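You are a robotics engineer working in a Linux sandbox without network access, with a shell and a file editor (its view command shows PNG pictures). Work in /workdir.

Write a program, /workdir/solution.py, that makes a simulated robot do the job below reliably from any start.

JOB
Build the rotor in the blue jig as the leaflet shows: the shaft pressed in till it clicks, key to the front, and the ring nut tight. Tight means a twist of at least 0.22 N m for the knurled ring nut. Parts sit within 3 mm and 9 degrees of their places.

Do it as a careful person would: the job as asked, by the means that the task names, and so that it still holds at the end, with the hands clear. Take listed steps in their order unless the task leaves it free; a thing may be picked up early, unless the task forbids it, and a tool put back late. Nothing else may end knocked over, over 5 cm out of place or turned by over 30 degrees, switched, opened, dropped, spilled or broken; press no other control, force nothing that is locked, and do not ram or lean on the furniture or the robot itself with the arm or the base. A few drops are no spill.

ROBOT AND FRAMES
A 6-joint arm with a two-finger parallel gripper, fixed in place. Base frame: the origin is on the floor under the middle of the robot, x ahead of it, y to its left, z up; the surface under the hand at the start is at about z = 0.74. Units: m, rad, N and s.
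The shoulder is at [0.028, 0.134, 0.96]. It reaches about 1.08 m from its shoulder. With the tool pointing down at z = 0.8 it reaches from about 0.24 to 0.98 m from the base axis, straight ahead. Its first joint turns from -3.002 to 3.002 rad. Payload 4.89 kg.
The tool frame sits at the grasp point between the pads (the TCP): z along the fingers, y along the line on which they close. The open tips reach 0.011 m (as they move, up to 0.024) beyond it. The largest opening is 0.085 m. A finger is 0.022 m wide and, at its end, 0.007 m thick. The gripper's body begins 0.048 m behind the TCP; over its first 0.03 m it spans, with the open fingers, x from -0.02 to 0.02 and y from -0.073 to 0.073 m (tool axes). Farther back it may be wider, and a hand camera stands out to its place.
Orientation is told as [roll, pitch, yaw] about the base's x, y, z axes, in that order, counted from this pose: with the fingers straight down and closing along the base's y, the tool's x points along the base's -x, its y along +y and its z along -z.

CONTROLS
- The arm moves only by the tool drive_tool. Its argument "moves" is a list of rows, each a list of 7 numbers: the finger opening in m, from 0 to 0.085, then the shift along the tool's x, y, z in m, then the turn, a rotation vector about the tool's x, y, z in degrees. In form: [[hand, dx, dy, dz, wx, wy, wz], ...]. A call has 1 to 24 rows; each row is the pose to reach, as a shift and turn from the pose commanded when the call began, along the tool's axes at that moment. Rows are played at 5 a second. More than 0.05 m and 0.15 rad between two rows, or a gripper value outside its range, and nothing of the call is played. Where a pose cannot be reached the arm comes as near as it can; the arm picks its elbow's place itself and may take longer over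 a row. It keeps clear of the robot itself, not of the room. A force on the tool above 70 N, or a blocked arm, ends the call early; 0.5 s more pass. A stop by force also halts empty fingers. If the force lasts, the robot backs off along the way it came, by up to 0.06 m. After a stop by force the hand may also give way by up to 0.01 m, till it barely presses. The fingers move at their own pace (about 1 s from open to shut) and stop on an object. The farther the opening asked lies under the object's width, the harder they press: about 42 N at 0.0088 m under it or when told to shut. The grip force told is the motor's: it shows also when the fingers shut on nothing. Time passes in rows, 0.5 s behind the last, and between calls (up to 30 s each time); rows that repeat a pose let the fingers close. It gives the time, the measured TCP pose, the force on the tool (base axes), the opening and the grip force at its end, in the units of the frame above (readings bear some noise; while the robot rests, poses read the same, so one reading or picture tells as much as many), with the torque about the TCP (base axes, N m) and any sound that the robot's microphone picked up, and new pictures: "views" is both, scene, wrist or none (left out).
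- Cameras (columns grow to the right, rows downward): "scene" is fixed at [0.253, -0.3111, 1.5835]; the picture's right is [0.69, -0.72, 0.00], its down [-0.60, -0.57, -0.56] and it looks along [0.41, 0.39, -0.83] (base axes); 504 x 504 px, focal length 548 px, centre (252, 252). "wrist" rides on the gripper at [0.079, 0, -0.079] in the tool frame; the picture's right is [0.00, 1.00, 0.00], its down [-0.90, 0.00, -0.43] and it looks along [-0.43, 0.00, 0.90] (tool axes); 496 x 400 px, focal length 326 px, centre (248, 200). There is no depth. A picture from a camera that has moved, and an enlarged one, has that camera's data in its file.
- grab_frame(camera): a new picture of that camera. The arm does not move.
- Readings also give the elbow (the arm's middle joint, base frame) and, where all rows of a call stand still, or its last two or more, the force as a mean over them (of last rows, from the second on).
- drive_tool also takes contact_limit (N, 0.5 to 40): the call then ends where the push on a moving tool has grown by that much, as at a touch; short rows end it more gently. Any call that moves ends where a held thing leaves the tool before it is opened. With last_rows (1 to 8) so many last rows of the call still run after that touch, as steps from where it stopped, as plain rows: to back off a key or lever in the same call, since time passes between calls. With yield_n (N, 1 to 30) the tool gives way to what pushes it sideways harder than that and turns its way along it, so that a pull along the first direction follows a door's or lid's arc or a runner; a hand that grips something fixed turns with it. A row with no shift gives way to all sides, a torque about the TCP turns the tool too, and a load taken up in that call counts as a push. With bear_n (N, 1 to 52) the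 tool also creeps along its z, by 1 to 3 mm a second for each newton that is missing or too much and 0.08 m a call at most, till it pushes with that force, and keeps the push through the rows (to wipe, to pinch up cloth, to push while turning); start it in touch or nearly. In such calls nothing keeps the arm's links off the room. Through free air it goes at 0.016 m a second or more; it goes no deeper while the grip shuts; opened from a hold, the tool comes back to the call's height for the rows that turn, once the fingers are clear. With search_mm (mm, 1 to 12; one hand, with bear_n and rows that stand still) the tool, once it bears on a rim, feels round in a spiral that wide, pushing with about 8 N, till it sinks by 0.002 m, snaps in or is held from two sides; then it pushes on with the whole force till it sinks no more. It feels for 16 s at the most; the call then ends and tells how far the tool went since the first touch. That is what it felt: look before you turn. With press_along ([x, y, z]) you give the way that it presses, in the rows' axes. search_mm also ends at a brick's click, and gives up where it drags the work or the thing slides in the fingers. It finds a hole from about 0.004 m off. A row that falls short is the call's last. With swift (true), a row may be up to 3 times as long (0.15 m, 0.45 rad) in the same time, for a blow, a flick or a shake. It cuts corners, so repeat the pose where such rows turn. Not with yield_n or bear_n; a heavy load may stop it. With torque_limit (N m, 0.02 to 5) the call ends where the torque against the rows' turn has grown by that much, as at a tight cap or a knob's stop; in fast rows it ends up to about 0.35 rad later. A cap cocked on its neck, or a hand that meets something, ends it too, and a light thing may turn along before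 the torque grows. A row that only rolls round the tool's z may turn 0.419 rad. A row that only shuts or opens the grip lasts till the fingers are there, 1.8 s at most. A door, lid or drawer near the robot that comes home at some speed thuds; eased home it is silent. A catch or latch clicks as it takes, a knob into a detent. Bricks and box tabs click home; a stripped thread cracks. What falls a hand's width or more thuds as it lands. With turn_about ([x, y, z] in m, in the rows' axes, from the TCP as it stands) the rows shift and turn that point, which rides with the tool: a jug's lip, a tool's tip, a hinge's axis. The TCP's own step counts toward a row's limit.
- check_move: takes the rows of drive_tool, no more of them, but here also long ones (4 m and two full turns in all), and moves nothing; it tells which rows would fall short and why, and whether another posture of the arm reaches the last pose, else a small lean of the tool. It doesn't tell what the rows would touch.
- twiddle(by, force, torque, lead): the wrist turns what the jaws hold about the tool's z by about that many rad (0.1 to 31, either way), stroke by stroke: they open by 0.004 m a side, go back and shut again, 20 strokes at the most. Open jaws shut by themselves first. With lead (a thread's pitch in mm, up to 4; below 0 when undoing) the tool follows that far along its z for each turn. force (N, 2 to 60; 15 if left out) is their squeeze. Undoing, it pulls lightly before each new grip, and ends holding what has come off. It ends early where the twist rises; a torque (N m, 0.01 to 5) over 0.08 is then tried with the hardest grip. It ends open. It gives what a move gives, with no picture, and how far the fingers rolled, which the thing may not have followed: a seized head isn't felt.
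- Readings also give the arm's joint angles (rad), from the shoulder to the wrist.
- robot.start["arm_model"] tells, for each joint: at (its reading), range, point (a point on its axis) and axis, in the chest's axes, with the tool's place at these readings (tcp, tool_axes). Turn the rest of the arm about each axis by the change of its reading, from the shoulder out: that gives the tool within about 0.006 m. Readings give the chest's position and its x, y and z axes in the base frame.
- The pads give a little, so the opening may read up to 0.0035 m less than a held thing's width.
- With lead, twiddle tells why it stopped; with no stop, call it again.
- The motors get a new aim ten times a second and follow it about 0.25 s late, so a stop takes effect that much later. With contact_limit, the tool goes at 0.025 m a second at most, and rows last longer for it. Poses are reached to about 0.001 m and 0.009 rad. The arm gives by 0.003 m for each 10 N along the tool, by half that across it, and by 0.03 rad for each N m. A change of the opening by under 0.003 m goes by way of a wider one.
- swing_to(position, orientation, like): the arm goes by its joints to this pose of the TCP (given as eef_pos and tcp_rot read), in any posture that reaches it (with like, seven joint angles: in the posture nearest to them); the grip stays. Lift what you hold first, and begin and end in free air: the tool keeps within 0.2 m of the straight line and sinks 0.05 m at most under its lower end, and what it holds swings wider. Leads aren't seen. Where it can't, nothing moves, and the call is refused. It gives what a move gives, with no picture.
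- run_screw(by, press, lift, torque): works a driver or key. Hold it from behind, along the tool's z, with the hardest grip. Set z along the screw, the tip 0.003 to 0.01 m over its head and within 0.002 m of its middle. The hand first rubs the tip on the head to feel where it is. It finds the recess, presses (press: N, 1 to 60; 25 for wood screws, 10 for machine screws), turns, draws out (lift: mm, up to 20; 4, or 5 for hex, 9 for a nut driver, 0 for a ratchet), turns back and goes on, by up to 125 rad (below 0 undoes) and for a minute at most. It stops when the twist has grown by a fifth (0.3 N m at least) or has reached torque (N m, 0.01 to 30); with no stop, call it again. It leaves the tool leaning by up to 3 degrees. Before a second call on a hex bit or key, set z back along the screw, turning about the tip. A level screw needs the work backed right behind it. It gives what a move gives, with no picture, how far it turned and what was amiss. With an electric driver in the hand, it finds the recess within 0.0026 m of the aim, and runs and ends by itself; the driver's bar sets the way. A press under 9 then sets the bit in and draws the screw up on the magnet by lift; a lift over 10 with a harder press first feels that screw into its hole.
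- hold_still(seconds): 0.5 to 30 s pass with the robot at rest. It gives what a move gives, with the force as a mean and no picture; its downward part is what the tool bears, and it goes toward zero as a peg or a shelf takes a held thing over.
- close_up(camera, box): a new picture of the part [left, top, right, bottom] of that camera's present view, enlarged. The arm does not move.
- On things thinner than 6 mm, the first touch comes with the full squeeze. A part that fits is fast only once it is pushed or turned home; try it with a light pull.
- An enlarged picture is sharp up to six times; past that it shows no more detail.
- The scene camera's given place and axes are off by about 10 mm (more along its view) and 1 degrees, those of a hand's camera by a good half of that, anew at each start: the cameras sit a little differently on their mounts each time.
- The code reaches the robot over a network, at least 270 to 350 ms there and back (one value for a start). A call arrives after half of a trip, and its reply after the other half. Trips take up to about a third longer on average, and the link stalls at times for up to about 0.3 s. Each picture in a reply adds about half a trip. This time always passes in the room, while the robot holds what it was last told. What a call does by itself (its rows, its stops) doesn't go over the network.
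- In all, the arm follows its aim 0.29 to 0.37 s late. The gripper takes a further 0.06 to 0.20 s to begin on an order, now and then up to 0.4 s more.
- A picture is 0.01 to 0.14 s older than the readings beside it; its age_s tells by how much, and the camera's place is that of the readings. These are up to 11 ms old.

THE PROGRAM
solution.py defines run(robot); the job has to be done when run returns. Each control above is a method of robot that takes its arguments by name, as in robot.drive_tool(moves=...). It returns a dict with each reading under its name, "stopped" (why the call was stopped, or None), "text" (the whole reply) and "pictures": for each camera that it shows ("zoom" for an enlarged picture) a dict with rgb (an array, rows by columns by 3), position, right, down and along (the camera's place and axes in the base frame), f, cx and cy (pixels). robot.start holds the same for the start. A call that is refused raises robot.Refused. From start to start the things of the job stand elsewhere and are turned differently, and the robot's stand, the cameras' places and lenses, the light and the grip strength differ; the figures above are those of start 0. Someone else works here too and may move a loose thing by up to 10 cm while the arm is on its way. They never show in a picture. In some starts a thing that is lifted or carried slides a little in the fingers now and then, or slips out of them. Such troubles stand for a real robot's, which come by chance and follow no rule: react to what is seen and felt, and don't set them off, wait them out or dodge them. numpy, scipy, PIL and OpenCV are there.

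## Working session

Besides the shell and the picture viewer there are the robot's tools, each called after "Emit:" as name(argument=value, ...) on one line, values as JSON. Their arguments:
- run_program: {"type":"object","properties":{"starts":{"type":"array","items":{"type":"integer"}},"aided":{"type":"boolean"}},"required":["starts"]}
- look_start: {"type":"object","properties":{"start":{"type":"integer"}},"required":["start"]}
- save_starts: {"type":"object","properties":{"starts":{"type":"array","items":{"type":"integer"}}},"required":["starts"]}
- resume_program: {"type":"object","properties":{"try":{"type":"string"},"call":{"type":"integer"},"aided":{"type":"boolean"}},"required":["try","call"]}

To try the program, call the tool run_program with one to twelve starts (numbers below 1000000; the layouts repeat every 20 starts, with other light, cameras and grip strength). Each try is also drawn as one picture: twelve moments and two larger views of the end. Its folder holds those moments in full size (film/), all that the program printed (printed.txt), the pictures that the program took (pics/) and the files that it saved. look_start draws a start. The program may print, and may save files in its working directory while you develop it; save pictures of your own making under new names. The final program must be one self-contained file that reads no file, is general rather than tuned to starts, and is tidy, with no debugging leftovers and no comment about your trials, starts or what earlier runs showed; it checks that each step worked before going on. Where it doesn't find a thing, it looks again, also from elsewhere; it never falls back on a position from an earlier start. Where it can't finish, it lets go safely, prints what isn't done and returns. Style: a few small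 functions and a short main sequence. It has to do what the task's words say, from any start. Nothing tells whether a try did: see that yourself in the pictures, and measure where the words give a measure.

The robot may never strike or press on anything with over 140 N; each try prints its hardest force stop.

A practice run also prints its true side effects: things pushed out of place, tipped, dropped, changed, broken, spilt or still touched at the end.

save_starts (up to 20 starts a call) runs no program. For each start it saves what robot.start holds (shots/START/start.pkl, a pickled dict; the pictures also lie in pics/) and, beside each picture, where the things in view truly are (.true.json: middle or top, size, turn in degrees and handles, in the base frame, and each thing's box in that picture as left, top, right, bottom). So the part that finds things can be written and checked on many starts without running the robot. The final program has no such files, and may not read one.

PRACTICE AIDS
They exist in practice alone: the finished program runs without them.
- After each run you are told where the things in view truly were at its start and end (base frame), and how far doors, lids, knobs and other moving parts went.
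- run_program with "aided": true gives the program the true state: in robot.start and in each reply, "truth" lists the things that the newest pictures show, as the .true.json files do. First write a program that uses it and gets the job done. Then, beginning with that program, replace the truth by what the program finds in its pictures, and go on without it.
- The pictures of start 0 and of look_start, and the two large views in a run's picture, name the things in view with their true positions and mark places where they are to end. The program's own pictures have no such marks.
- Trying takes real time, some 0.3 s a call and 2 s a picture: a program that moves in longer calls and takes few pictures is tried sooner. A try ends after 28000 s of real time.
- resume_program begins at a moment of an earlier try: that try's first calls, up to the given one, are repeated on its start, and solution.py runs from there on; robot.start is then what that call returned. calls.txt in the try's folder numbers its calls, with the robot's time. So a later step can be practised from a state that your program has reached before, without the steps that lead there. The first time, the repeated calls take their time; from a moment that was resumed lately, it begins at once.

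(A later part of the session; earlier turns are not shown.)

```bash
cd /workdir; ls; cat build.sh; wc -l src/*; cat src/a_core.py
```

```text
__pycache__
base.py
build.sh
dev.py
log.txt
mont.py
pics
runs
shots
solution.py
src
src_v1
src_v2
start0
t1.py
t2.py
t20.py
t21.py
t22.py
t23.py
t24.py
t25.py
t3.py
t4.py
t5.py
v
vis.py
#!/bin/bash
cd /workdir
if [ "$1" = final ]; then cat src/[a-y]_*.py | grep -v '# dbg$' > solution.py; else cat src/*.py > solution.py; fi
python3 -m py_compile solution.py
  300 src/a_core.py
   73 src/b_survey.py
  109 src/c_arm.py
  158 src/d_cell.py
  270 src/e_job.py
   39 src/z_dbg.py
  949 total
"""Build the rotor in the blue jig: shaft, end ring, two packs, four magnets, end ring, nut, bearing.

Every part is found with the hand camera by fitting its edges, measured again in the fingers,
lowered under a force limit, and checked in a picture before the next one is fetched.
Poses are 4 x 4 matrices in the base frame. A part's own frame sits in the middle of its top face,
x toward its key; the hand's frame sits at the TCP, z up along the fingers, x away from the camera.
"""
import re
from collections import namedtuple
from contextlib import suppress
from copy import copy

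import cv2
import numpy as np
from numpy.linalg import inv, norm
from scipy.ndimage import gaussian_filter1d, label
from scipy.spatial.transform import Rotation

MM = 0.001
DEG = np.pi / 180
TABLE = 0.74
OPEN = 0.085
TWIST = 0.35
THREAD_PITCH = 1.75
ATTEMPTS = 6
TOOL_AXES = np.diag([-1.0, 1.0, -1.0])


class Unfinished(Exception):
    """A step that could not be done."""


class Slipped(Exception):
    """The held part has left the fingers."""


# ---------------------------------------------------------------- geometry

def at(x=0.0, y=0.0, z=0.0, roll=0.0, pitch=0.0, yaw=0.0):
    pose = np.eye(4)
    pose[:3, :3] = Rotation.from_euler("xyz", [roll, pitch, yaw]).as_matrix()
    pose[:3, 3] = x, y, z
    return pose


def coords(pose):
    return np.r_[pose[:3, 3], Rotation.from_matrix(pose[:3, :3]).as_euler("xyz")]


def wrap(angle, period=2 * np.pi):
    return (angle + period / 2) % period - period / 2


def lean(pose):
    return np.arccos(np.clip(pose[2, 2], -1, 1))


def put(pose, edges):
    """Edges are rows of a point and its tangent; this moves them by a pose."""
    return np.hstack([edges[:, :3] @ pose[:3, :3].T + pose[:3, 3], edges[:, 3:] @ pose[:3, :3].T])


def line(a, b, n):
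    a, b = np.array(a) * MM, np.array(b) * MM
    points = a + (b - a) * np.linspace(0.1, 0.9, n)[:, None]
    return np.hstack([points, np.tile((b - a) / norm(b - a), (n, 1))])


def chain(corners, n):
    return np.vstack([line(a, b, n) for a, b in zip(corners, corners[1:])])


def rectangle(x0, x1, half, z, n):
    return chain([(x0, -half, z), (x1, -half, z), (x1, half, z), (x0, half, z), (x0, -half, z)], n)


def circle(radius, z, n, start=0, end=360):
    t = (start + (np.arange(n) + 0.5) / n * (end - start)) * DEG
    return np.c_[radius * MM * np.cos(t), radius * MM * np.sin(t), z * MM + 0 * t, -np.sin(t), np.cos(t), 0 * t]


# ---------------------------------------------------------------- the parts (edge models in mm)

KEYED_DISC = np.vstack([circle(28.25, 0, 40), circle(7.15, 0, 22, 30, 330),
                        chain([(6.5, -2.95, 0), (9.72, -2.95, 0), (9.72, 2.95, 0), (6.5, 2.95, 0)], 5)])
SLOT_EDGES = rectangle(-2.84, 2.84, 9.32, 0, 4)
SLOTS = [at(yaw=a * DEG) @ at(0.02096) for a in (-135, 135, -45, 45)]
JIG_EDGES = np.vstack(
    [put(at(z=-0.0276), rectangle(26, 42, 30, 0, 10)), circle(22, 0, 36), circle(7.2, 0, 16, 52, 308),
     line((4.7, -5.4, 0), (4.7, 5.4, 0), 6)]
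    + [put(at(x, y), circle(2.2, -25, 8)) for x in (-0.032, 0.032) for y in (-0.052, 0.052)])
JIG_HEIGHT, STAND_HEIGHT, TRAY_FLOOR = 0.038, 0.0265, 0.004
COLLAR, SHAFT_RISE = 0.006, 0.0911


def flat(*edges):
    return lambda eye: np.vstack(edges)


def shaft_edges(eye):
    """The shaft's edges that show from eye, a point in its own frame."""
    side = np.arctan2(eye[1], eye[0])
    flanks = [line((0, s * r, z0), (0, s * r, z1), n)
              for s in (-1, 1) for r, z0, z1, n in ((7, -40, -72, 8), (5, -5, -22, 3))]
    rounds = flanks + [circle(3.6, 0, 16), circle(12, -85.1, 22, -110, 110), circle(12, -91.1, 16, -80, 80)]
    key = [line((9.25, -2.65, -85.1), (9.25, 2.65, -85.1), 5)]
    for s in (-1, 1):
        x = 6.5 if s * side > 17 * DEG else 9.25
        key.append(line((x, s * 2.65, -87), (x, s * 2.65, -40), 16))
    return np.vstack([put(at(yaw=side), np.vstack(rounds))] + key)


def magnet_edges(eye):
    """The outline of a magnet block as seen from eye, a point in its own frame."""
    corners = np.array([(i * (2.5 - inset), j * (9 - inset), z) for i in (-1, 1) for j in (-1, 1)
                        for inset, z in ((1, 0), (0, -2), (0, -33), (1, -35))])
    toward = Rotation.align_vectors([[0, 0, 1]], [eye / MM - (0, 0, -17)])[0].apply(corners - eye / MM)
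    hull = corners[cv2.convexHull((toward[:, :2] / toward[:, 2:]).astype(np.float32), returnPoints=False).ravel()]
    return np.vstack([line(a, b, int(norm(a - b))) for a, b in zip(hull, np.roll(hull, 1, axis=0))])


def nut_edges(eye):
    """The nut's bore, boss and knurled rim as seen from eye, a point in its own frame."""
    rims = [circle(6.6, 0, 24), circle(9.1, 0, 12, -80, 80), circle(16.6, -1, 47), circle(16.6, -13, 17, -60, 60)]
    return put(at(yaw=np.arctan2(eye[1], eye[0])), np.vstack(rims))


def plain(rgb):
    return rgb


def brightened(rgb):
    return 16 * np.sqrt(rgb)


def redness(rgb):
    return np.maximum(rgb[..., [0] * 3] - rgb[..., [1] * 3] + 100, 0)


# grip: how far the finger tips go below its top; period: the turn after which it fits again (0: any);
# frame: depth of the middle and radius of a close picture; slop: how far its real edges stray from the model
Part = namedtuple("Part", "name width height grip period frame edges tone slop", defaults=(plain, 0.2 * MM))
JIG = Part("jig", 0.09, JIG_HEIGHT, 0, 2 * np.pi, (0.015, 0.07), flat(JIG_EDGES), slop=0)
SHAFT = Part("shaft", 0.010, 0.111, 0.022, 2 * np.pi, (0.04, 0.042), shaft_edges)
RING = Part("end ring", 0.058, 0.008, 0.0068, 2 * np.pi, (0, 0.034), flat(KEYED_DISC))
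PACK = Part("lamination pack", 0.058, 0.018, 0.013, 2 * np.pi, (0, 0.034),
            flat(KEYED_DISC, *[put(slot, SLOT_EDGES) for slot in SLOTS]))
MAGNET = Part("magnet", 0.018, 0.035, 0.014, np.pi, (0.015, 0.021), magnet_edges, brightened, 0.25 * MM)
NUT = Part("ring nut", 0.034, 0.013, 0.0115, 0, (0.005, 0.023), nut_edges, brightened, 0.4 * MM)
BEARING = Part("ball bearing", 0.026, 0.008, 0.0068, 0, (0, 0.018),
               flat(circle(11.1, 0, 40), circle(7.2, 0, 30)), redness)


def only(part, shows):
    """The part with just the edges for which shows(points, eye) holds."""
    return part._replace(edges=lambda eye: (edges := part.edges(eye))[shows(edges[:, :3], eye)])


def beside_shaft(points, eye):
    toward = eye[:2] / norm(eye[:2])
    return (points[:, :2] @ toward > 0) | (abs(points[:, :2] @ (toward[::-1] * (1, -1))) > 0.007)


MAGNET_IN_TRAY = only(MAGNET, lambda points, eye: points[:, 2] > -0.013)
MAGNET_IN_HAND = only(MAGNET, lambda points, eye: (points[:, 2] > -MM) | (points[:, 2] < -0.023))
SLOT_RIM = MAGNET._replace(edges=flat(rectangle(-2.84, 2.84, 9.32, 0, 8)), tone=plain, frame=(0, 0.015))
MAGNET_END = SLOT_RIM._replace(edges=flat(rectangle(-1.5, 1.5, 8, -1, 8)), tone=brightened)


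# ---------------------------------------------------------------- pictures and edge fitting

class View:
    """A picture with its camera; mount corrects the camera's given place and axes."""

    def __init__(self, picture, mount=np.zeros(6)):
        self.rgb = np.asarray(picture["rgb"], np.float32)
        self.f = picture["f"]
        self.centre = np.array([picture["cx"], picture["cy"]]) - 0.5
        u, _, vt = np.linalg.svd(np.array([picture["right"], picture["down"], picture["along"]]).T)
        self.given = at(*picture["position"])
        self.given[:3, :3] = u @ vt
        self.mounted(mount)

    def mounted(self, mount):
        pose = self.given @ at(*mount)
        self.eye, self.axes = pose[:3, 3], pose[:3, :3]
        return self

    def toned(self, tone):
        view = copy(self)
        view.rgb = tone(self.rgb)
        return view

    def eye_in(self, pose):
        return (self.eye - pose[:3, 3]) @ pose[:3, :3]

    def project(self, points):
        q = (np.asarray(points) - self.eye) @ self.axes
        return q[..., :2] / np.maximum(q[..., 2:], 1e-3) * self.f + self.centre

    def on_level(self, points, z):
        """Where the rays through these points meet the height z."""
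        ray = points - self.eye
        return (self.eye + ray * (z - self.eye[2]) / ray[..., 2:])[..., :2]

    def sample(self, pixels, border=cv2.BORDER_REPLICATE):
        pixels = pixels.astype(np.float32)
        return cv2.remap(self.rgb, pixels[..., 0], pixels[..., 1], cv2.INTER_LINEAR, borderMode=border)

    def plan(self, middle, cells, cell, border=cv2.BORDER_REPLICATE):
        """The picture as seen from straight above: columns along x, rows along y."""
        x, y = np.meshgrid(*[np.arange(-cells, cells + 1) * cell] * 2)
        return self.sample(self.project(np.dstack([x, y, 0 * x]) + middle), border)


def match(view, model, guesses, span, cell=0.4 * MM):
    """The guess, shifted level by up to span, whose edges lie best on the picture's; and its score."""
    middle = guesses[0][:3, 3]
    outlines = []
    for guess in guesses:
        edges = put(guess, model(view.eye_in(guess)))
        points = view.on_level(edges[:, :3], middle[2])
        along = view.on_level(edges[:, :3] + 1e-4 * edges[:, 3:], middle[2]) - points
        bins = np.round(np.arctan2(along[:, 1], along[:, 0]) / (np.pi / 8)).astype(int) % 8
        outlines.append((np.round((points - middle[:2]) / cell).astype(int), bins))
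    n = int(span / cell)
    cells = n + max(abs(points).max() for points, _ in outlines) + 1
    plan = cv2.GaussianBlur(np.log(view.plan(middle, cells, cell) + 20), (0, 0), 1.0)
    gx, gy = cv2.Sobel(plan, -1, 1, 0) / 8, cv2.Sobel(plan, -1, 0, 1) / 8
    across = np.array([norm(np.cos(a) * gy - np.sin(a) * gx, axis=2) for a in np.arange(8) * np.pi / 8])
    strength = across ** 3 / (across.max(0) ** 2 + 1e-9) / (across.max(0) + 0.04)
    best = -1, None
    for guess, (points, bins) in zip(guesses, outlines):
        score = sum(strength[k, j - n:j + n + 1, i - n:i + n + 1] for (i, j), k in zip(points + cells, bins))
        j, i = np.unravel_index(score.argmax(), score.shape)
        if score[j, i] / len(bins) > best[0]:
            best = score[j, i] / len(bins), at((i - n) * cell, (j - n) * cell) @ guess
    return best[1], best[0]


def trace(view, edges, reach):
    """For each model point, the strongest picture edge within reach pixels: place, normal, found."""
    pixels = view.project(edges[:, :3])
    along = view.project(edges[:, :3] + 1e-4 * edges[:, 3:]) - pixels
    along /= norm(along, axis=1)[:, None] + 1e-12
    normal = along[:, ::-1] * [1, -1]
    steps = np.arange(-reach - 2, reach + 2.1, 0.5)
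    ray = pixels[:, None] + steps[:, None] * normal[:, None]
    profile = np.mean([view.sample(ray + k * along[:, None]) for k in (-1.5, 0, 1.5)], axis=0)
    slope = 2 * norm(gaussian_filter1d(profile, 1.5, axis=1, order=1), axis=2)
    peak = slope[:, 4:-4].argmax(1) + 4
    a, b, c = (slope[np.arange(len(edges)), peak + k] for k in (-1, 0, 1))
    inside = ((ray > 0) & (ray < np.array(view.rgb.shape[1::-1]) - 1)).all((1, 2))
    offset = steps[peak] + 0.25 * (a - c) / np.minimum(a - 2 * b + c, -1e-6)
    return pixels + normal * offset[:, None], normal, inside & (b >= a) & (b >= c) & (b > 2.5)


def misfit(scene, x, traces):
    return np.concatenate([((view.project(edges[:, :3]) - place) * normal).sum(1)[found]
                           for (view, edges), (place, normal, found) in zip(scene(x), traces)])


def solve(scene, x, spread, traces, tolerance):
    """One robust Gauss-Newton step for the parameters x of scene(x), a list of (view, edges)."""
    r = misfit(scene, x, traces)
    jacobian = np.array([(misfit(scene, x + 1e-3 * d, traces) - r) * 1e3 for d in np.diag(spread)]).T
    step = np.zeros(len(x))
    for k in range(8):
        weight = 1 / (1 + ((r + jacobian @ step) / (tolerance / (1.5 + k) + 0.2)) ** 2)
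        step = -np.linalg.solve(jacobian.T * weight @ jacobian + np.eye(len(x)),
                                jacobian.T @ (weight * r) + x / spread)
    return x + step * spread


FIXED = 1e-6
LYING = np.array([5 * MM, 5 * MM, FIXED, FIXED, FIXED, 5 * DEG])
LEVEL = np.array([5 * MM, 5 * MM, 5 * MM, FIXED, FIXED, 5 * DEG])
FREE = np.array([5 * MM, 5 * MM, 5 * MM, 5 * DEG, 5 * DEG, 5 * DEG])
SAGGING = np.array([FIXED, 5 * MM, 5 * MM, FIXED, 5 * DEG, FIXED])


def locate(view, part, guesses, span, spread):
    """The pose of a part in a picture, and the share of its edges that the picture bears out.

    spread says how far it may shift and turn from the best guess, in level axes with y to the picture's right.
    """
    view = view.toned(part.tone)
    rough, _ = match(view, part.edges, guesses, span)
    edges = part.edges(view.eye_in(rough))
    axes = at(*rough[:3, 3], yaw=np.arctan2(-view.axes[0, 0], view.axes[1, 0]))
    slop = max(1, part.slop * view.f / norm(view.eye - rough[:3, 3]))

    def scene(x):
        return [(view, put(axes @ at(*x) @ inv(axes) @ rough, edges))]

    x = np.zeros(6)
    for reach in np.round(np.array([6, 4, 3, 2]) * slop):
        traces = [trace(*scene(x)[0], reach)]
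        x = solve(scene, x, spread, traces, reach)
    return axes @ at(*x) @ inv(axes) @ rough, np.sum(abs(misfit(scene, x, traces)) < slop) / len(edges)
```

```bash
cd /workdir; cat src/b_survey.py src/c_arm.py src/d_cell.py
```

```text
# ---------------------------------------------------------------- what lies on the table

Thing = namedtuple("Thing", "kind place points")
HEIGHTS = {"jig": 0.012, "tray": 0.04, "stand": 0.026, RING.name: 0.008, PACK.name: 0.018,
           NUT.name: 0.013, BEARING.name: 0.008, "other": 0.025}


def classify(short, long, fill, tint, light):
    """A blob's kind from its size, and its pixels' tint and brightness against the table's."""
    warm, blue = tint.T
    if np.mean((blue > 0.35) & (warm < 0.25)) > 0.3 and 0.06 < short < 0.13 and 0.1 < long < 0.18:
        return "jig"
    if 0.14 < long < 0.26 and short < 0.08:
        return "tray"
    if np.mean(blue < -0.08) > 0.4 and 0.045 < short and long < 0.085:
        return RING.name
    if np.mean(warm > 0.8) > 0.12 and 0.016 < short and long < 0.045:
        return BEARING.name
    if 0.025 < short and long < 0.05:
        return NUT.name
    if 0.05 < short and long < 0.08 and fill < 0.84 and long < 1.3 * short:
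        return PACK.name
    if 0.035 < short < 0.09 and long < 0.13:
        return "stand"
    return "other"


def things_in(view, cell=1.5 * MM):
    """The blobs that stand out from the green table, each with points (x, y, top) to keep clear of."""
    middle = np.r_[view.on_level(view.eye + view.axes[:, 2], TABLE + 0.008), TABLE + 0.008]
    cells = int(0.55 / cell)
    plan = view.plan(middle, cells, cell, cv2.BORDER_CONSTANT)
    seen = cv2.erode(np.uint8(plan.sum(2) > 0), np.ones((5, 5))) > 0
    red, green, blue = np.log(plan + 8).transpose(2, 0, 1)
    tint = np.dstack([red - green, blue - green])
    table = seen & (tint[..., 0] < -0.12) & (tint[..., 1] < 0.08)
    if table.sum() < 1000:
        return []
    tint -= np.median(tint[table], axis=0)
    light = green - np.median(green[table])
    solid = np.uint8(~seen | (tint[..., 0] > 0.2) | (tint[..., 1] > 0.3) | (light < -1.1))
    solid = cv2.morphologyEx(solid, cv2.MORPH_OPEN, np.ones((2, 2)))
    count, labels, boxes, _ = cv2.connectedComponentsWithStats(solid)
    things = []
    for k in np.flatnonzero(boxes[1:, 4] * cell ** 2 > 50e-6) + 1:
        blob = labels == k
        outline = max(cv2.findContours(np.uint8(blob), cv2.RETR_EXTERNAL, cv2.CHAIN_APPROX_NONE)[0], key=len)
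        place, size, _ = cv2.minAreaRect(outline)
        if (blob & ~seen).any():
            kind, bright = "wall", np.uint8(blob & seen & (light > 0.1))
            blob = cv2.morphologyEx(bright, cv2.MORPH_OPEN, np.ones((5, 5))) > 0
            heights = 0.02 + 3 * cell * cv2.distanceTransform(np.uint8(labels == k), cv2.DIST_L2, 3)
        else:
            fill = cv2.contourArea(outline) / max(size[0] * size[1], 1)
            kind = classify(*np.sort(size) * cell + cell, fill, tint[blob], light[blob])
            heights = np.full(blob.shape, HEIGHTS[kind])
            log_blob(kind, (np.array(place) - cells) * cell + middle[:2], np.sort(size) * cell + cell, fill, tint[blob], light[blob])  # dbg
        j, i = np.nonzero(blob[::3, ::3])
        points = np.c_[(np.c_[i, j] * 3 - cells) * cell + middle[:2], TABLE + heights[3 * j, 3 * i]]
        things.append(Thing(kind, (np.array(place) - cells) * cell + middle[:2], points))
    return things


def merge(views):
    """The things of several views; of each, the sighting from most nearly above."""
    sightings = [(norm(thing.place - view.eye[:2]), thing) for view in views for thing in things_in(view)]
    things = []
    for _, thing in sorted(sightings, key=lambda s: s[0]):
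        if thing.kind == "wall" or all(t.kind == "wall" or norm(t.place - thing.place) > 0.025 for t in things):
            things.append(thing)
    return things


# ---------------------------------------------------------------- the arm

def tip_depth(opening):
    """How far the finger tips reach beyond the TCP at an opening."""
    return 0.057 * np.sqrt(1 - (opening / 0.114 - 0.103) ** 2) - 0.0328


def raised(pose, height):
    return at(z=max(height - pose[2, 3], 0)) @ pose


class Arm:
    """Drives the hand to absolute poses and takes pictures with the calibrated hand camera."""

    def __init__(self, robot):
        self.robot = robot
        self.opening = OPEN
        self.mount = np.zeros(6)
        self.bias = np.zeros(3)
        self.heard = ""
        self.taken_at = None
        self.read(robot.start)
        self.camera = inv(self.pose) @ View(robot.start["pictures"]["wrist"]).given

    def read(self, reply):
        self.reply = reply
        self.pose = at(*(reply["eef_pos"] + self.bias), *reply["tcp_rot"])
        self.width = reply["grip_width"]
        self.stopped = reply["stopped"] or ""
        self.heard += str(reply.get("heard", ""))
        log_reply(self)  # dbg

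    def path(self, goals, step):
        """Poses in small steps through the goals; the yaw goes the way that unwinds the wrist."""
        joints, start, poses = self.reply["joint angles"], coords(self.pose), []
        start[5] = joints[0] - joints[-1] + wrap(start[5] - joints[0] + joints[-1])
        for goal in map(coords, goals):
            n = int(max(norm((goal - start)[:3]), norm((goal - start)[3:]) / 3) / step) + 1
            poses += [at(*c) for c in np.linspace(start, goal, n + 1)[not poses:]]
            start = goal
        return poses

    def move(self, *goals, opening=None, step=0.045, rest=0, **guard):
        """Go straight from goal to goal; False if the move was stopped or fell short."""
        self.opening = self.opening if opening is None else float(np.clip(opening, 0, OPEN))
        start, poses = self.pose, self.path(goals, step) + [goals[-1]] * rest
        for leg in np.array_split(poses, (len(poses) + 23) // 24):
            rows = [TOOL_AXES @ np.c_[m[:3, 3], Rotation.from_matrix(m[:3, :3]).as_rotvec(degrees=True)]
                    for m in inv(start) @ leg]
            self.read(self.robot.drive_tool(moves=[[self.opening, *row.T.ravel().tolist()] for row in rows], **guard))
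            start = leg[-1]
            if "left the tool" in self.stopped:
                raise Slipped
            if self.stopped or norm((self.pose - start)[:3, 3]) > 0.02:
                return False
        return True

    def shift(self, x=0.0, y=0.0, z=0.0, yaw=0.0, **options):
        return self.move(at(x, y, z) @ self.pose @ at(yaw=yaw), **options)

    def grip(self, opening):
        self.shift(opening=opening, rest=1)

    def miss(self, goal, point=(0, 0, 0)):
        """The shift and turn that bring a point of the hand's frame to where goal has it."""
        return np.r_[((goal - self.pose) @ np.r_[point, 1])[:3], wrap(coords(goal)[5] - coords(self.pose)[5])]

    def trim(self, goal, point):
        """Make up for the arm's small errors at that point."""
        for _ in range(4):
            x, y, _, yaw = self.miss(goal, point)
            if np.hypot(x, y) < 0.45 * MM and abs(yaw) < 0.7 * DEG:
                return
            self.shift(0.7 * x, 0.7 * y, yaw=yaw * (abs(yaw) > 0.5 * DEG))

    def travel(self, goal, height, opening=None):
        """Go to goal by way of a level at least at that height."""
        if self.pose[2, 3] < height - 0.02 and opening not in (None, self.opening):
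            self.move(raised(self.pose, height))
        return self.move(raised(self.pose, height), raised(goal, height), goal, opening=opening)

    def look(self, point=None, radius=None):
        """A picture from the hand camera, enlarged to that radius round point if one is given."""
        if point is None:
            reply = self.robot.grab_frame(camera="wrist")
        else:
            whole = self.robot.start["pictures"]["wrist"]
            size = np.array(whole["rgb"].shape[1::-1])
            q = inv(self.pose @ self.camera @ at(*self.mount)) @ np.r_[point, 1]
            half = size / 2 * np.clip(whole["f"] * radius / q[2] / (size[1] / 2), 1 / 6, 0.95)
            middle = np.clip(q[:2] / q[2] * whole["f"] + (whole["cx"], whole["cy"]), half, size - half)
            box = np.r_[middle - half, middle + half].round().astype(int).tolist()
            reply = self.robot.close_up(camera="wrist", box=box)
        view = View(reply["pictures"]["wrist" if point is None else "zoom"], self.mount)
        view.hand = view.given @ inv(self.camera)
        log_view(self, view, reply)  # dbg
        return view

    def look_at(self, part, pose, margin=0.003):
        depth, radius = part.frame
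        return self.look((pose @ (0, 0, -depth, 1))[:3], radius + margin)

    def facing(self, point, distance, yaw=0.0, pitch=0.0, aside=(0, 0)):
        """The hand's pose from which the camera sees point at that distance, aside of the picture's middle."""
        turn = at(pitch=pitch, yaw=yaw)
        seen = turn @ self.camera @ np.r_[distance * np.r_[aside, 1], 1]
        return at(*(point - seen[:3])) @ turn


# ---------------------------------------------------------------- finding the jig and the parts

TRAVEL = TABLE + 0.175
SURVEY = TABLE + 0.44
PALM = 0.048
# distance, yaw and pitch of the hand camera, and the jig's place in its picture
CALIBRATION_VIEWS = [(0.25, 0, 0, 0, 0), (0.25, 0, 22, 0.3, -0.25), (0.25, 0, -14, -0.3, -0.15),
                     (0.25, 80, 0, -0.3, -0.2), (0.14, 80, 0, 0, -0.05), (0.14, 0, 0, 0, -0.05),
                     (0.14, -80, 0, 0, -0.05), (0.25, -80, 0, 0.3, -0.2)]


class Cell:
    """The robot with what it knows of the table: the things on it, the jig and the stack's height."""

    def __init__(self, robot):
        self.arm = Arm(robot)
        self.things = things_in(View(robot.start["pictures"]["scene"]))
        jigs = self.places("jig")
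        self.middle = jigs[0] if jigs else self.arm.pose[:2, 3] * (1.4, 0)
        self.jig = self.top = None
        self.stack = 0.0

    def places(self, kind):
        return [thing.place for thing in self.things if thing.kind == kind]

    def forget(self, place):
        self.things = [t for t in self.things if t.kind == "wall" or norm(t.place - place) > 0.02]

    def survey(self, shift=0.0):
        """Look straight down on the table from three places."""
        arm, views = self.arm, []
        for side in np.array([1, 0, -1]) * (1 if arm.pose[1, 3] > self.middle[1] else -1):
            point = np.r_[self.middle + (0.02 + shift, 0.28 * side - 0.03), TABLE]
            goal = arm.facing(point, SURVEY - TABLE, pitch=25 * DEG)
            arm.travel(goal, goal[2, 3], OPEN)
            views.append(arm.look())
        self.things = merge(views)
        log_things(self, views)  # dbg
        return views


def calibrate(cell):
    """Find the jig, and from several views of it the true mounting of the hand camera."""
    arm = cell.arm
    for shift in 0, -0.1, 0.1:
        overview = cell.survey(shift)
        if cell.places("jig"):
            break
    else:
        raise Unfinished("the blue jig was not found")
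    jig = at(*cell.places("jig")[0], TABLE + JIG_HEIGHT)
    turns = np.arange(0, 360, 3) * DEG
    views, traces, hands = [], [], []
    for distance, yaw, pitch, *aside in CALIBRATION_VIEWS:
        arm.move(arm.facing(jig[:3, 3] - (0, 0, 0.015), distance, yaw * DEG, pitch * DEG, aside), rest=3)
        view = arm.look_at(JIG, jig)
        guesses = [jig @ at(z=z * MM, yaw=a) for a in turns for z in (0, -5, 5, -10, 10)]
        pose, share = locate(view, JIG, guesses, 0.028, FREE)
        log_fit(view, JIG, pose, share, "jig view")  # dbg
        if share > 0.6:
            views.append(view)
            traces.append(trace(view, put(pose, JIG_EDGES), 2))
            hands.append(arm.pose)
            jig, turns = at(*pose[:2, 3], jig[2, 3], yaw=coords(pose)[5]), [0]
    if len(views) < len(CALIBRATION_VIEWS) - 2:
        raise Unfinished("the jig could not be measured")

    def scene(x):
        return [(view.mounted(x[:6]), put(jig @ at(*x[6:]), JIG_EDGES)) for view in views]

    spread = np.array([10 * MM] * 3 + [DEG] * 3 + [20 * MM, 20 * MM, 0.1 * MM, FIXED, FIXED, 5 * DEG])
    x = np.zeros(12)
    for tolerance in 200, 20, 4, 3:
        x = solve(scene, x, spread, traces, tolerance)
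    arm.mount, cell.jig = x[:6], jig @ at(*x[6:])
    log(f"mount {x[:6]*1000} jig {fmt(cell.jig)} rms {misfit(scene, x, traces).std():.2f}")  # dbg
    align_readings(arm, views, hands)
    cell.middle = cell.jig[:2, 3]
    cell.things = merge([view.mounted(arm.mount) for view in overview])
    log_things(cell, overview)  # dbg


def align_readings(arm, views, hands):
    """Fix the camera's given place on the hand, and the offset between its frame and the TCP readings."""
    lhs = np.vstack([np.c_[hand[:3, :3], np.eye(3)] for hand in hands] + [np.diag([0, 0, 0, 0.3, 0.3, 100])[3:]])
    rhs = np.concatenate([view.given[:3, 3] - hand[:3, 3] for view, hand in zip(views, hands)] + [np.zeros(3)])
    arm.camera[:3, 3], arm.bias = np.linalg.lstsq(lhs, rhs, rcond=None)[0].reshape(2, 3)
    turns = [hand[:3, :3].T @ view.given[:3, :3] for view, hand in zip(views, hands)]
    arm.camera[:3, :3] = Rotation.from_matrix(turns).mean().as_matrix()
    log(f"camera {fmt(arm.camera)} bias {arm.bias*1000} res {1000*(lhs@np.r_[arm.camera[:3,3],arm.bias]-rhs).std():.2f}")  # dbg
    arm.read(arm.reply)


def turned(part, pose):
    """The pose at every turn that makes a difference to the part."""
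    return [pose @ at(yaw=a) for a in np.arange(0, part.period + DEG, 4 * DEG)]


def find_disc(cell, part, place):
    guess = at(*place, TABLE + part.height)
    cell.arm.travel(at(*place, TRAVEL), TRAVEL, OPEN)
    view = cell.arm.look_at(part, guess, 0.016)
    pose, share = locate(view, part, turned(part, guess), 0.016, LYING)
    log_fit(view, part, pose, share, "find " + part.name)  # dbg
    return pose if share > 0.6 else None


def find_shaft(cell, part, place):
    guess = at(*place, TABLE + STAND_HEIGHT + SHAFT_RISE)
    for yaw in 0, 100 * DEG, -100 * DEG:
        cell.arm.travel(at(*place, TRAVEL, yaw=yaw), TRAVEL, OPEN)
        view = cell.arm.look_at(part, guess, 0.012)
        for span in 0.016, 0.003:
            guesses = [at(*guess[:3, 3], yaw=yaw + np.pi + a) for a in np.arange(-64, 65, 4) * DEG]
            guess, share = locate(view, part, guesses, span, LYING)
        log_fit(view, part, guess, share, "find " + part.name)  # dbg
        if share > 0.6:
            return guess
        guess[:2, 3] = place
    return None


def find_magnet(cell, part, place):
    """The first magnet that stands in the tray: a dark stripe across its middle line."""
    arm, top = cell.arm, TABLE + TRAY_FLOOR + part.height
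    points = next(t for t in cell.things if t.place is place).points[:, :2]
    along = np.linalg.svd(points - points.mean(0), full_matrices=False)[2][0]
    tray = at(*place, top, yaw=np.arctan2(along[1], along[0]) % np.pi)
    arm.travel(raised(tray @ at(yaw=-np.pi / 2), TRAVEL), TRAVEL, OPEN)
    view = arm.look(tray[:3, 3], 0.085)
    offsets = np.arange(-85, 85) * MM
    strip = np.array([[tray @ (x, y * MM, -0.002, 1) for x in offsets] for y in range(-5, 6)])[..., :3]
    level = gaussian_filter1d(view.sample(view.project(strip)).mean((0, 2)), 1.5)
    stripes, count = label(level < 0.5 * np.median(level))
    log(f"tray stripes {count} min {level.min():.0f} med {np.median(level):.0f}")  # dbg
    for k in range(1, count + 1):
        pose, share = locate(view, MAGNET_IN_TRAY, [tray @ at(offsets[stripes == k].mean())], 0.002, LYING)
        log_fit(view, MAGNET_IN_TRAY, pose, share, "find " + part.name)  # dbg
        if share > 0.5:
            return at(*pose[:3, 3], yaw=coords(tray)[5])
    return None


def find(cell, part):
    """The pose of such a part, seen from close by; the table is searched anew if none is where it was."""
    kind, finder = {SHAFT.name: ("stand", find_shaft), MAGNET.name: ("tray", find_magnet)}.get(
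        part.name, (part.name, find_disc))
    for shift in None, 0, -0.08, 0.08:
        if shift is not None:
            cell.survey(shift)
        others = [t.place for t in cell.things if t.kind not in (kind, "wall", "jig", "tray")]
        for place in sorted(cell.places(kind), key=lambda p: norm(p - cell.middle)) + (others if shift else []):
            pose = finder(cell, part, place)
            if pose is not None:
                return pose
    raise Unfinished(f"no {part.name} was found")
```

```bash
cd /workdir; cat src/e_job.py src/z_dbg.py dev.py
```

```text
# ---------------------------------------------------------------- picking and carrying

def clearance(cell, hand, opening):
    """The level gap between the hand at this pose and whatever stands as high round it."""
    tip, half = -tip_depth(opening), opening / 2
    outline = [(x, s * y, z) for s in (-1, 1) for x in (-0.011, 0, 0.011) for y, z in (
        (half, tip), (half + 0.008, tip), (half + 0.015, tip + 0.02), (half + 0.03, tip + 0.04), (0.075, PALM))]
    outline += [(x, y, 0.055) for x in (-0.06, -0.11) for y in (-0.03, 0, 0.03)]
    outline = np.array(outline) @ hand[:3, :3].T + hand[:3, 3]
    rotor = put(cell.jig, np.vstack([circle(29, cell.stack / MM, 24), circle(5, SHAFT_RISE / MM, 6)]))[:, :3]
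    points = np.vstack([t.points for t in cell.things if t.kind == "wall" or norm(t.place - hand[:2, 3]) > 0.02]
                       + [rotor])
    points = points[norm(points[:, :2] - hand[:2, 3], axis=1) < 0.15]
    gaps = norm(outline[:, None, :2] - points[:, :2], axis=2)
    return gaps[outline[:, 2:] < points[:, 2] + 0.004].min(initial=1)


def grip_pose(cell, part, pose, seat):
    """How to take the part so that the hand has room and the wrist can turn it onto its seat."""
    yaw = coords(pose)[5]
    base = at(*pose[:2, 3], pose[2, 3] - part.grip + tip_depth(part.width - 0.002))
    if part is SHAFT:
        return base @ at(yaw=np.clip(wrap(yaw + np.pi), -120 * DEG, 120 * DEG))
    if part is MAGNET:
        at_seat = wrap(coords(seat)[5], np.pi)
        return base @ at(yaw=at_seat + wrap(yaw - at_seat, np.pi))
    turn = wrap(coords(seat)[5] - yaw) if part.period else 0
    choices = [a for a in np.arange(-115, 116, 5) * DEG if abs(wrap(a + turn)) < 116 * DEG]
    return base @ at(yaw=max(choices, key=lambda a: min(clearance(cell, base @ at(yaw=a), part.width + 0.012), 0.015)
                             - 0.001 * (a ** 2 + wrap(a + turn) ** 2)))


def pick(cell, part, pose, seat):
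    """Take the part; its pose in the hand, or None if it was not there to be taken."""
    arm, model = cell.arm, MAGNET_IN_TRAY if part is MAGNET else part
    hand = grip_pose(cell, part, pose, seat)
    log(f"grip {fmt(hand)} clearance {clearance(cell, hand, part.width + 0.012):.3f}")  # dbg
    arm.travel(at(z=part.grip + 0.012) @ hand, TRAVEL, part.width + 0.012)
    view = arm.look_at(part, pose)
    now, share = locate(view, model, [pose], 0.0015, LYING)
    log_fit(view, model, now, share, "near " + part.name)  # dbg
    if share < 0.5 or not arm.shift(*arm.miss(now @ inv(pose) @ hand), step=0.005, contact_limit=8):
        return None
    arm.grip(0)
    if abs(arm.width - part.width) > 0.005:
        arm.grip(part.width + 0.012)
        return None
    arm.taken_at = arm.pose
    held = inv(arm.pose) @ now
    held[1, 3] = 0
    if part not in (SHAFT, MAGNET):
        cell.forget(now[:2, 3])
    return held


def let_go(arm):
    arm.grip(arm.width + 0.012)
    arm.taken_at = None


def put_back(arm):
    """Set the held part down where it was taken."""
    arm.travel(at(z=0.04) @ arm.taken_at, TRAVEL + 0.015)
    arm.move(at(z=MM) @ arm.taken_at, step=0.003, contact_limit=6)
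    let_go(arm)


def in_hand(arm, part, held):
    """The part's present pose in the hand, or None if it has shifted too far to be fitted."""
    if abs(arm.width - part.width) > 0.005:
        raise Slipped
    view = arm.look_at(part, arm.pose @ held)
    model, span, spread = (MAGNET_IN_HAND, 0, SAGGING) if part is MAGNET else (part, 0.004, FREE)
    pad = at(z=part.grip / 2 - tip_depth(part.width))
    slides = [at(z=-drop * MM) @ pad @ at(pitch=tilt * DEG) @ inv(pad)
              for drop in range(-2, 13, 2) for tilt in range(-16, 17, 2)]
    for guesses in [view.hand @ held], [view.hand @ slide @ held for slide in slides]:
        pose, share = locate(view, model, guesses, span, spread)
        log_fit(view, model, pose, share, f"held {part.name} {fmt(inv(view.hand) @ pose)} was {fmt(held)}")  # dbg
        if share > 0.75:
            break
    return inv(view.hand) @ pose if share > 0.6 else None


# ---------------------------------------------------------------- feeding a part onto its seat

def over(cell, part, seat):
    """The part's pose over its seat, clear of the shaft."""
    return raised(seat, cell.jig[2, 3] + (0 if part is SHAFT else SHAFT_RISE) + part.height + 0.006)


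def feed(cell, part, seat, held, search):
    """Lower the held part as far toward its seat as the hand can go; False if it is caught on the way."""
    arm, mouth = cell.arm, over(cell, part, seat)
    if part is MAGNET:
        mouth, seat = at(z=MAGNET.height + 0.005) @ seat, at(z=MAGNET.grip + 0.006) @ seat
    arm.move(over(cell, part, seat) @ inv(held), mouth @ inv(held))
    arm.trim(mouth @ inv(held), (held @ (0, 0, -part.height, 1))[:3])
    log("at mouth", arm.miss(mouth @ inv(held), (held @ (0, 0, -part.height, 1))[:3]) * 1000)  # dbg
    floor = max((seat @ inv(held))[2, 3], cell.jig[2, 3] + SHAFT_RISE - PALM + 0.005)
    slack = {SHAFT.name: 0.008, NUT.name: 0.016}.get(part.name, 0.003)
    arm.shift(z=floor - 0.002 - arm.pose[2, 3], step=0.003, contact_limit=10)
    log(f"short by {1000*(arm.pose[2,3]-floor):.1f}", arm.miss(mouth @ inv(held), (held @ (0, 0, -part.height, 1))[:3]) * 1000)  # dbg
    if search and arm.pose[2, 3] - floor > slack:
        arm.shift(rest=2, bear_n=12, search_mm=4)
        log(f"searched, short by {1000*(arm.pose[2,3]-floor):.1f}", arm.reply["text"])  # dbg
    return arm.pose[2, 3] - floor < slack


def press_home(arm):
    """Push the shaft harder by steps; True once its click was heard."""
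    for _ in range(3):
        if not re.search("snap|click", arm.heard):
            arm.shift(z=-0.008, step=0.002, contact_limit=14)
    return bool(re.search("snap|click", arm.heard))


def tighten(arm):
    """Run the nut down its thread, then prove with a slow turn that it holds the twist."""
    for _ in range(6):
        arm.taken_at, arm.opening = None, NUT.width + 0.016
        arm.read(arm.robot.twiddle(by=31, force=15, torque=TWIST, lead=THREAD_PITCH))
        if arm.stopped:
            arm.move(at(*arm.pose[:3, 3]))
            arm.grip(0)
            arm.shift(yaw=-12 * DEG, step=0.003, torque_limit=TWIST)
            log("proof", arm.reply["text"].replace("\n", " | "))  # dbg
            if arm.stopped:
                return True
    raise Unfinished("the ring nut did not come tight")


def bring(cell, part, pose, seat):
    """Pick the part up, feed it onto its seat, make it fast and let go; False if that did not come about."""
    arm = cell.arm
    held = pick(cell, part, pose, seat)
    if held is None:
        return False
    if part.period < 2 * np.pi:
        surplus = coords(seat @ inv(held))[5]
        seat = seat @ at(yaw=(wrap(surplus, part.period) if part.period else 0) - surplus)
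    height = (over(cell, part, seat) @ inv(held))[2, 3]
    arm.travel(over(cell, part, seat) @ inv(held), height + 0.01)
    arm.heard = ""
    for attempt in range(3):
        held = in_hand(arm, part, held)
        if held is None:
            break
        make_fast = {SHAFT.name: press_home, NUT.name: tighten}.get(part.name, lambda arm: True)
        if feed(cell, part, seat, held, search=attempt > 0) and make_fast(arm):
            let_go(arm)
            return True
        arm.move(raised(arm.pose, height), step=0.005, contact_limit=20)
    put_back(arm)
    return False


# ---------------------------------------------------------------- the steps and their checks

def attempt(cell, part, pose, seat):
    """One go at fitting a part; it ends with the open hand over the jig."""
    try:
        done = bring(cell, part, find(cell, part) if pose is None else pose, seat)
    except Slipped:
        log("SLIPPED", part.name)  # dbg
        done, cell.arm.taken_at = False, None
    cell.arm.travel(at(*cell.middle, TRAVEL), TRAVEL)
    return done


def on_jig(cell, part, seat):
    """The part's pose on its seat or caught above it, or None if it is not on the jig."""
    model = part if part is SHAFT else only(part, beside_shaft)
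    view = cell.arm.look_at(part, at(z=0.01) @ seat, 0.012)
    room = 0.02 if part is SHAFT else over(cell, part, seat)[2, 3] - seat[2, 3] - 0.02
    caught = [guess for z in np.arange(0, room, 0.003) for guess in turned(part, at(z=z) @ seat)]
    for guesses in [seat], caught or [seat]:
        pose, share = locate(view, model, guesses, MM, LEVEL)
        log_fit(view, model, pose, share, f"seated {part.name} " + fmt(inv(seat) @ pose))  # dbg
        if share > 0.6 and pose[2, 3] > seat[2, 3] - 0.003:
            return pose
    return None


def fit(cell, part, height):
    """Fit a part with its top at that height over the jig; its pose there."""
    seat, pose = cell.jig @ at(z=height), None
    for _ in range(ATTEMPTS):
        done = attempt(cell, part, pose, seat)
        pose = on_jig(cell, part, seat)
        if pose is None:
            cell.survey()
        elif pose[2, 3] - seat[2, 3] < 0.003 and (done or part is not SHAFT):
            return pose
        elif done and part in (SHAFT, NUT):
            break
    raise Unfinished(f"the {part.name} does not sit in its place")


def fit_shaft(cell):
    fit(cell, SHAFT, SHAFT_RISE)
    cell.stack = COLLAR


def stack(cell, part):
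    cell.top = fit(cell, part, cell.stack + part.height)
    cell.stack += part.height


def in_slot(cell, slot):
    """Whether the slot's rim lies open to view, and whether a magnet's end shows just under it."""
    view = cell.arm.look_at(SLOT_RIM, slot)
    rim, open_share = locate(view, SLOT_RIM, [slot], MM, LYING)
    end, end_share = locate(view, MAGNET_END, [rim], 0, LYING)
    log_fit(view, SLOT_RIM, rim, open_share, "slot rim " + fmt(inv(slot) @ rim))  # dbg
    log_fit(view, MAGNET_END, end, end_share, "slot magnet " + fmt(inv(slot) @ end), save=False)  # dbg
    return open_share > 0.8, end_share > 0.7


def push_flush(cell, slot):
    """Push a magnet that stands proud down into its slot with the shut finger tips."""
    arm = cell.arm
    hand = at(*slot[:2, 3], slot[2, 3] + tip_depth(0), yaw=wrap(coords(slot)[5], np.pi))
    arm.travel(at(z=MAGNET.height) @ hand, TRAVEL, 0)
    arm.move(hand, step=0.003, contact_limit=10)
    arm.travel(at(*cell.middle, TRAVEL), TRAVEL, MAGNET.width + 0.012)


def fit_magnet(cell, slot):
    slot = at(*cell.middle, cell.jig[2, 3] + cell.stack, yaw=coords(cell.top)[5]) @ slot
    for _ in range(ATTEMPTS):
        in_slot(cell, slot) if DBG.get("empty") else None  # dbg
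        done = attempt(cell, MAGNET, None, at(z=-MM) @ slot)
        flush, filled = in_slot(cell, slot)
        if not flush:
            push_flush(cell, slot)
            flush, filled = in_slot(cell, slot)
        if flush and (done or filled):
            return
        if done:
            break
        cell.survey()
    raise Unfinished("a magnet does not sit in its slot")


def withdraw(arm):
    """Set down whatever is still held and take the open hand well clear."""
    with suppress(Slipped, arm.robot.Refused):
        if arm.taken_at is not None:
            put_back(arm)
    arm.travel(raised(arm.pose, TRAVEL + 0.1), TRAVEL + 0.1, OPEN)


def run(robot):
    cell = Cell(robot)
    steps = [("find the jig", calibrate), ("shaft", fit_shaft), ("lower end ring", stack, RING),
             ("lower pack", stack, PACK), ("upper pack", stack, PACK),
             *[(f"magnet {k + 1}", fit_magnet, slot) for k, slot in enumerate(SLOTS)],
             ("upper end ring", stack, RING), ("ring nut", stack, NUT), ("ball bearing", stack, BEARING)]
    try:
        while steps:
            _, step, *arguments = steps[0]
            step(cell, *arguments)
            steps.pop(0)
        print("The rotor is built.")
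    except (Unfinished, Slipped, robot.Refused) as problem:
        print(f"Stopped: {problem}. Not done: {', '.join(step[0] for step in steps)}.")
    withdraw(cell.arm)


np.set_printoptions(precision=2, suppress=True, linewidth=200)
DBG = {"n": 0, "blobs": True, "truth": [], "file": open("log.txt", "w")}
def log(*text): print(*text, file=DBG["file"], flush=True)
def fmt(p): return str(np.round(coords(p) / np.r_[[MM] * 3, [DEG] * 3], 1).tolist())
def log_reply(arm):
    r = arm.reply
    known = ("t", "eef_pos", "tcp_rot", "force", "moment", "grip_width", "grasp_force", "joint angles", "elbow", "chest position", "chest axes", "text", "pictures", "truth", "arm_model", "stopped", "joints allow a turn about the tool's z of", "mean force")
    extra = {k: v for k, v in r.items() if k not in known and not k.startswith("stopped")}
    log(f"   t={r['t']} {fmt(arm.pose)} F{r['force']} M{r['moment']} w={1000*r['grip_width']:.1f} g={r['grasp_force']}", (r["stopped"] or "")[:90], extra or "")
def log_view(arm, view, reply):
    DBG["truth"] = reply.get("truth") or []
    if isinstance(DBG["truth"], dict): DBG["truth"] = DBG["truth"].get("things", [])
    view.truth = DBG["truth"]
def log_blob(kind, place, size, fill, tint, light):
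    if DBG["blobs"]: log("blob", kind, (place * 1000).round(), (size * 1000).round(), round(fill, 2), np.median(tint, axis=0), np.percentile(light, [10, 50, 90]))
import pickle
DBG["empty"] = True
def keep(name, view, **more):
    v = copy(view); v.rgb = cv2.imencode(".png", view.rgb.clip(0, 255).astype(np.uint8))[1]
    pickle.dump(dict(view=vars(v), **more), open(name + ".pkl", "wb"))
def log_things(cell, views):
    DBG["s"] = DBG.get("s", 0) + 1
    for k, v in enumerate(views): keep(f"survey{DBG['s']:02d}_{k}", v, truth=getattr(v, "truth", None))
    log("things", DBG["s"], [(t.kind, (t.place * 1000).round().astype(int).tolist()) for t in cell.things if t.kind != "wall"])
def log_fit(view, part, pose, share, name, save=True):
    DBG["n"] += save
    true = ""
    try:
        near = [t for t in DBG["truth"] if "centre" in t and any(w in name and w in t["name"] for w in ("shaft", "end ring", "pack", "magnet", "nut", "bearing"))]
        if near:
            t = min(near, key=lambda t: norm(np.array(t["centre"]) - pose[:3, 3]))
            true = f" TRUE {(np.array(t['centre']) * 1000).round(1).tolist()} top {t['foot_top_z'][1] * 1000:.0f} yaw {t['yaw']} tilt {t['tilt']}"
    except Exception as e:
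        true = repr(e)
    text = f"fit{DBG['n']:03d} {name}: {fmt(pose)} share {share:.2f}{true}"
    log(text)
    if save: keep(f"fit{DBG['n']:03d}", view, pose=pose, share=share, name=name, line=text, edges=put(pose, part.edges(view.eye_in(pose))))
import json,glob,pickle,sys,time
from PIL import Image
exec(''.join(open(f).read() for f in sorted(glob.glob('/workdir/src/*.py'))))
np.set_printoptions(precision=3,suppress=True,linewidth=160)
def pic(path):
    d=json.load(open(path[:-4]+'.json')); d['rgb']=np.array(Image.open(path).convert('RGB')); return d
def draw(v,E,k=1):
    im=cv2.resize(v.rgb.clip(0,255).astype(np.uint8),None,fx=k,fy=k,interpolation=cv2.INTER_CUBIC)
    for u in v.project(E[:,:3]): cv2.circle(im,tuple(np.round(((u+.5)*k-.5)*8).astype(int).tolist()),8,(255,0,0),-1,cv2.LINE_AA,3)
    return im
def show(ims,cols,out='v/a.png',scale=1):
    if scale!=1: ims=[cv2.resize(np.clip(i,0,255).astype(np.uint8),None,fx=scale,fy=scale,interpolation=cv2.INTER_AREA) for i in ims]
    h=max(i.shape[0] for i in ims);w=max(i.shape[1] for i in ims);rows=(len(ims)+cols-1)//cols
    M=np.zeros((h*rows,w*cols,3),np.uint8)
    for k,i in enumerate(ims): M[(k//cols)*h:(k//cols)*h+i.shape[0],(k%cols)*w:(k%cols)*w+i.shape[1]]=np.clip(i,0,255)
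    cv2.imwrite(out,M[...,::-1])
def unkeep(path):
    d=pickle.load(open(path,'rb')); v=View.__new__(View); v.__dict__.update(d['view']); v.rgb=cv2.imdecode(v.rgb,1).astype(np.float32); d['view']=v; d['file']=path
    if ' was ' in d.get('name',''):
        d['was']=at(*np.array(eval(d['name'].split(' was ')[1]))*np.r_[[MM]*3,[DEG]*3])
    return d
def load_run(run,key=''):
    out=[unkeep(f) for f in sorted(glob.glob(f'/workdir/runs/{run}/fit*.pkl'))]
    return [d for d in out if d['name'].startswith(key)]
```

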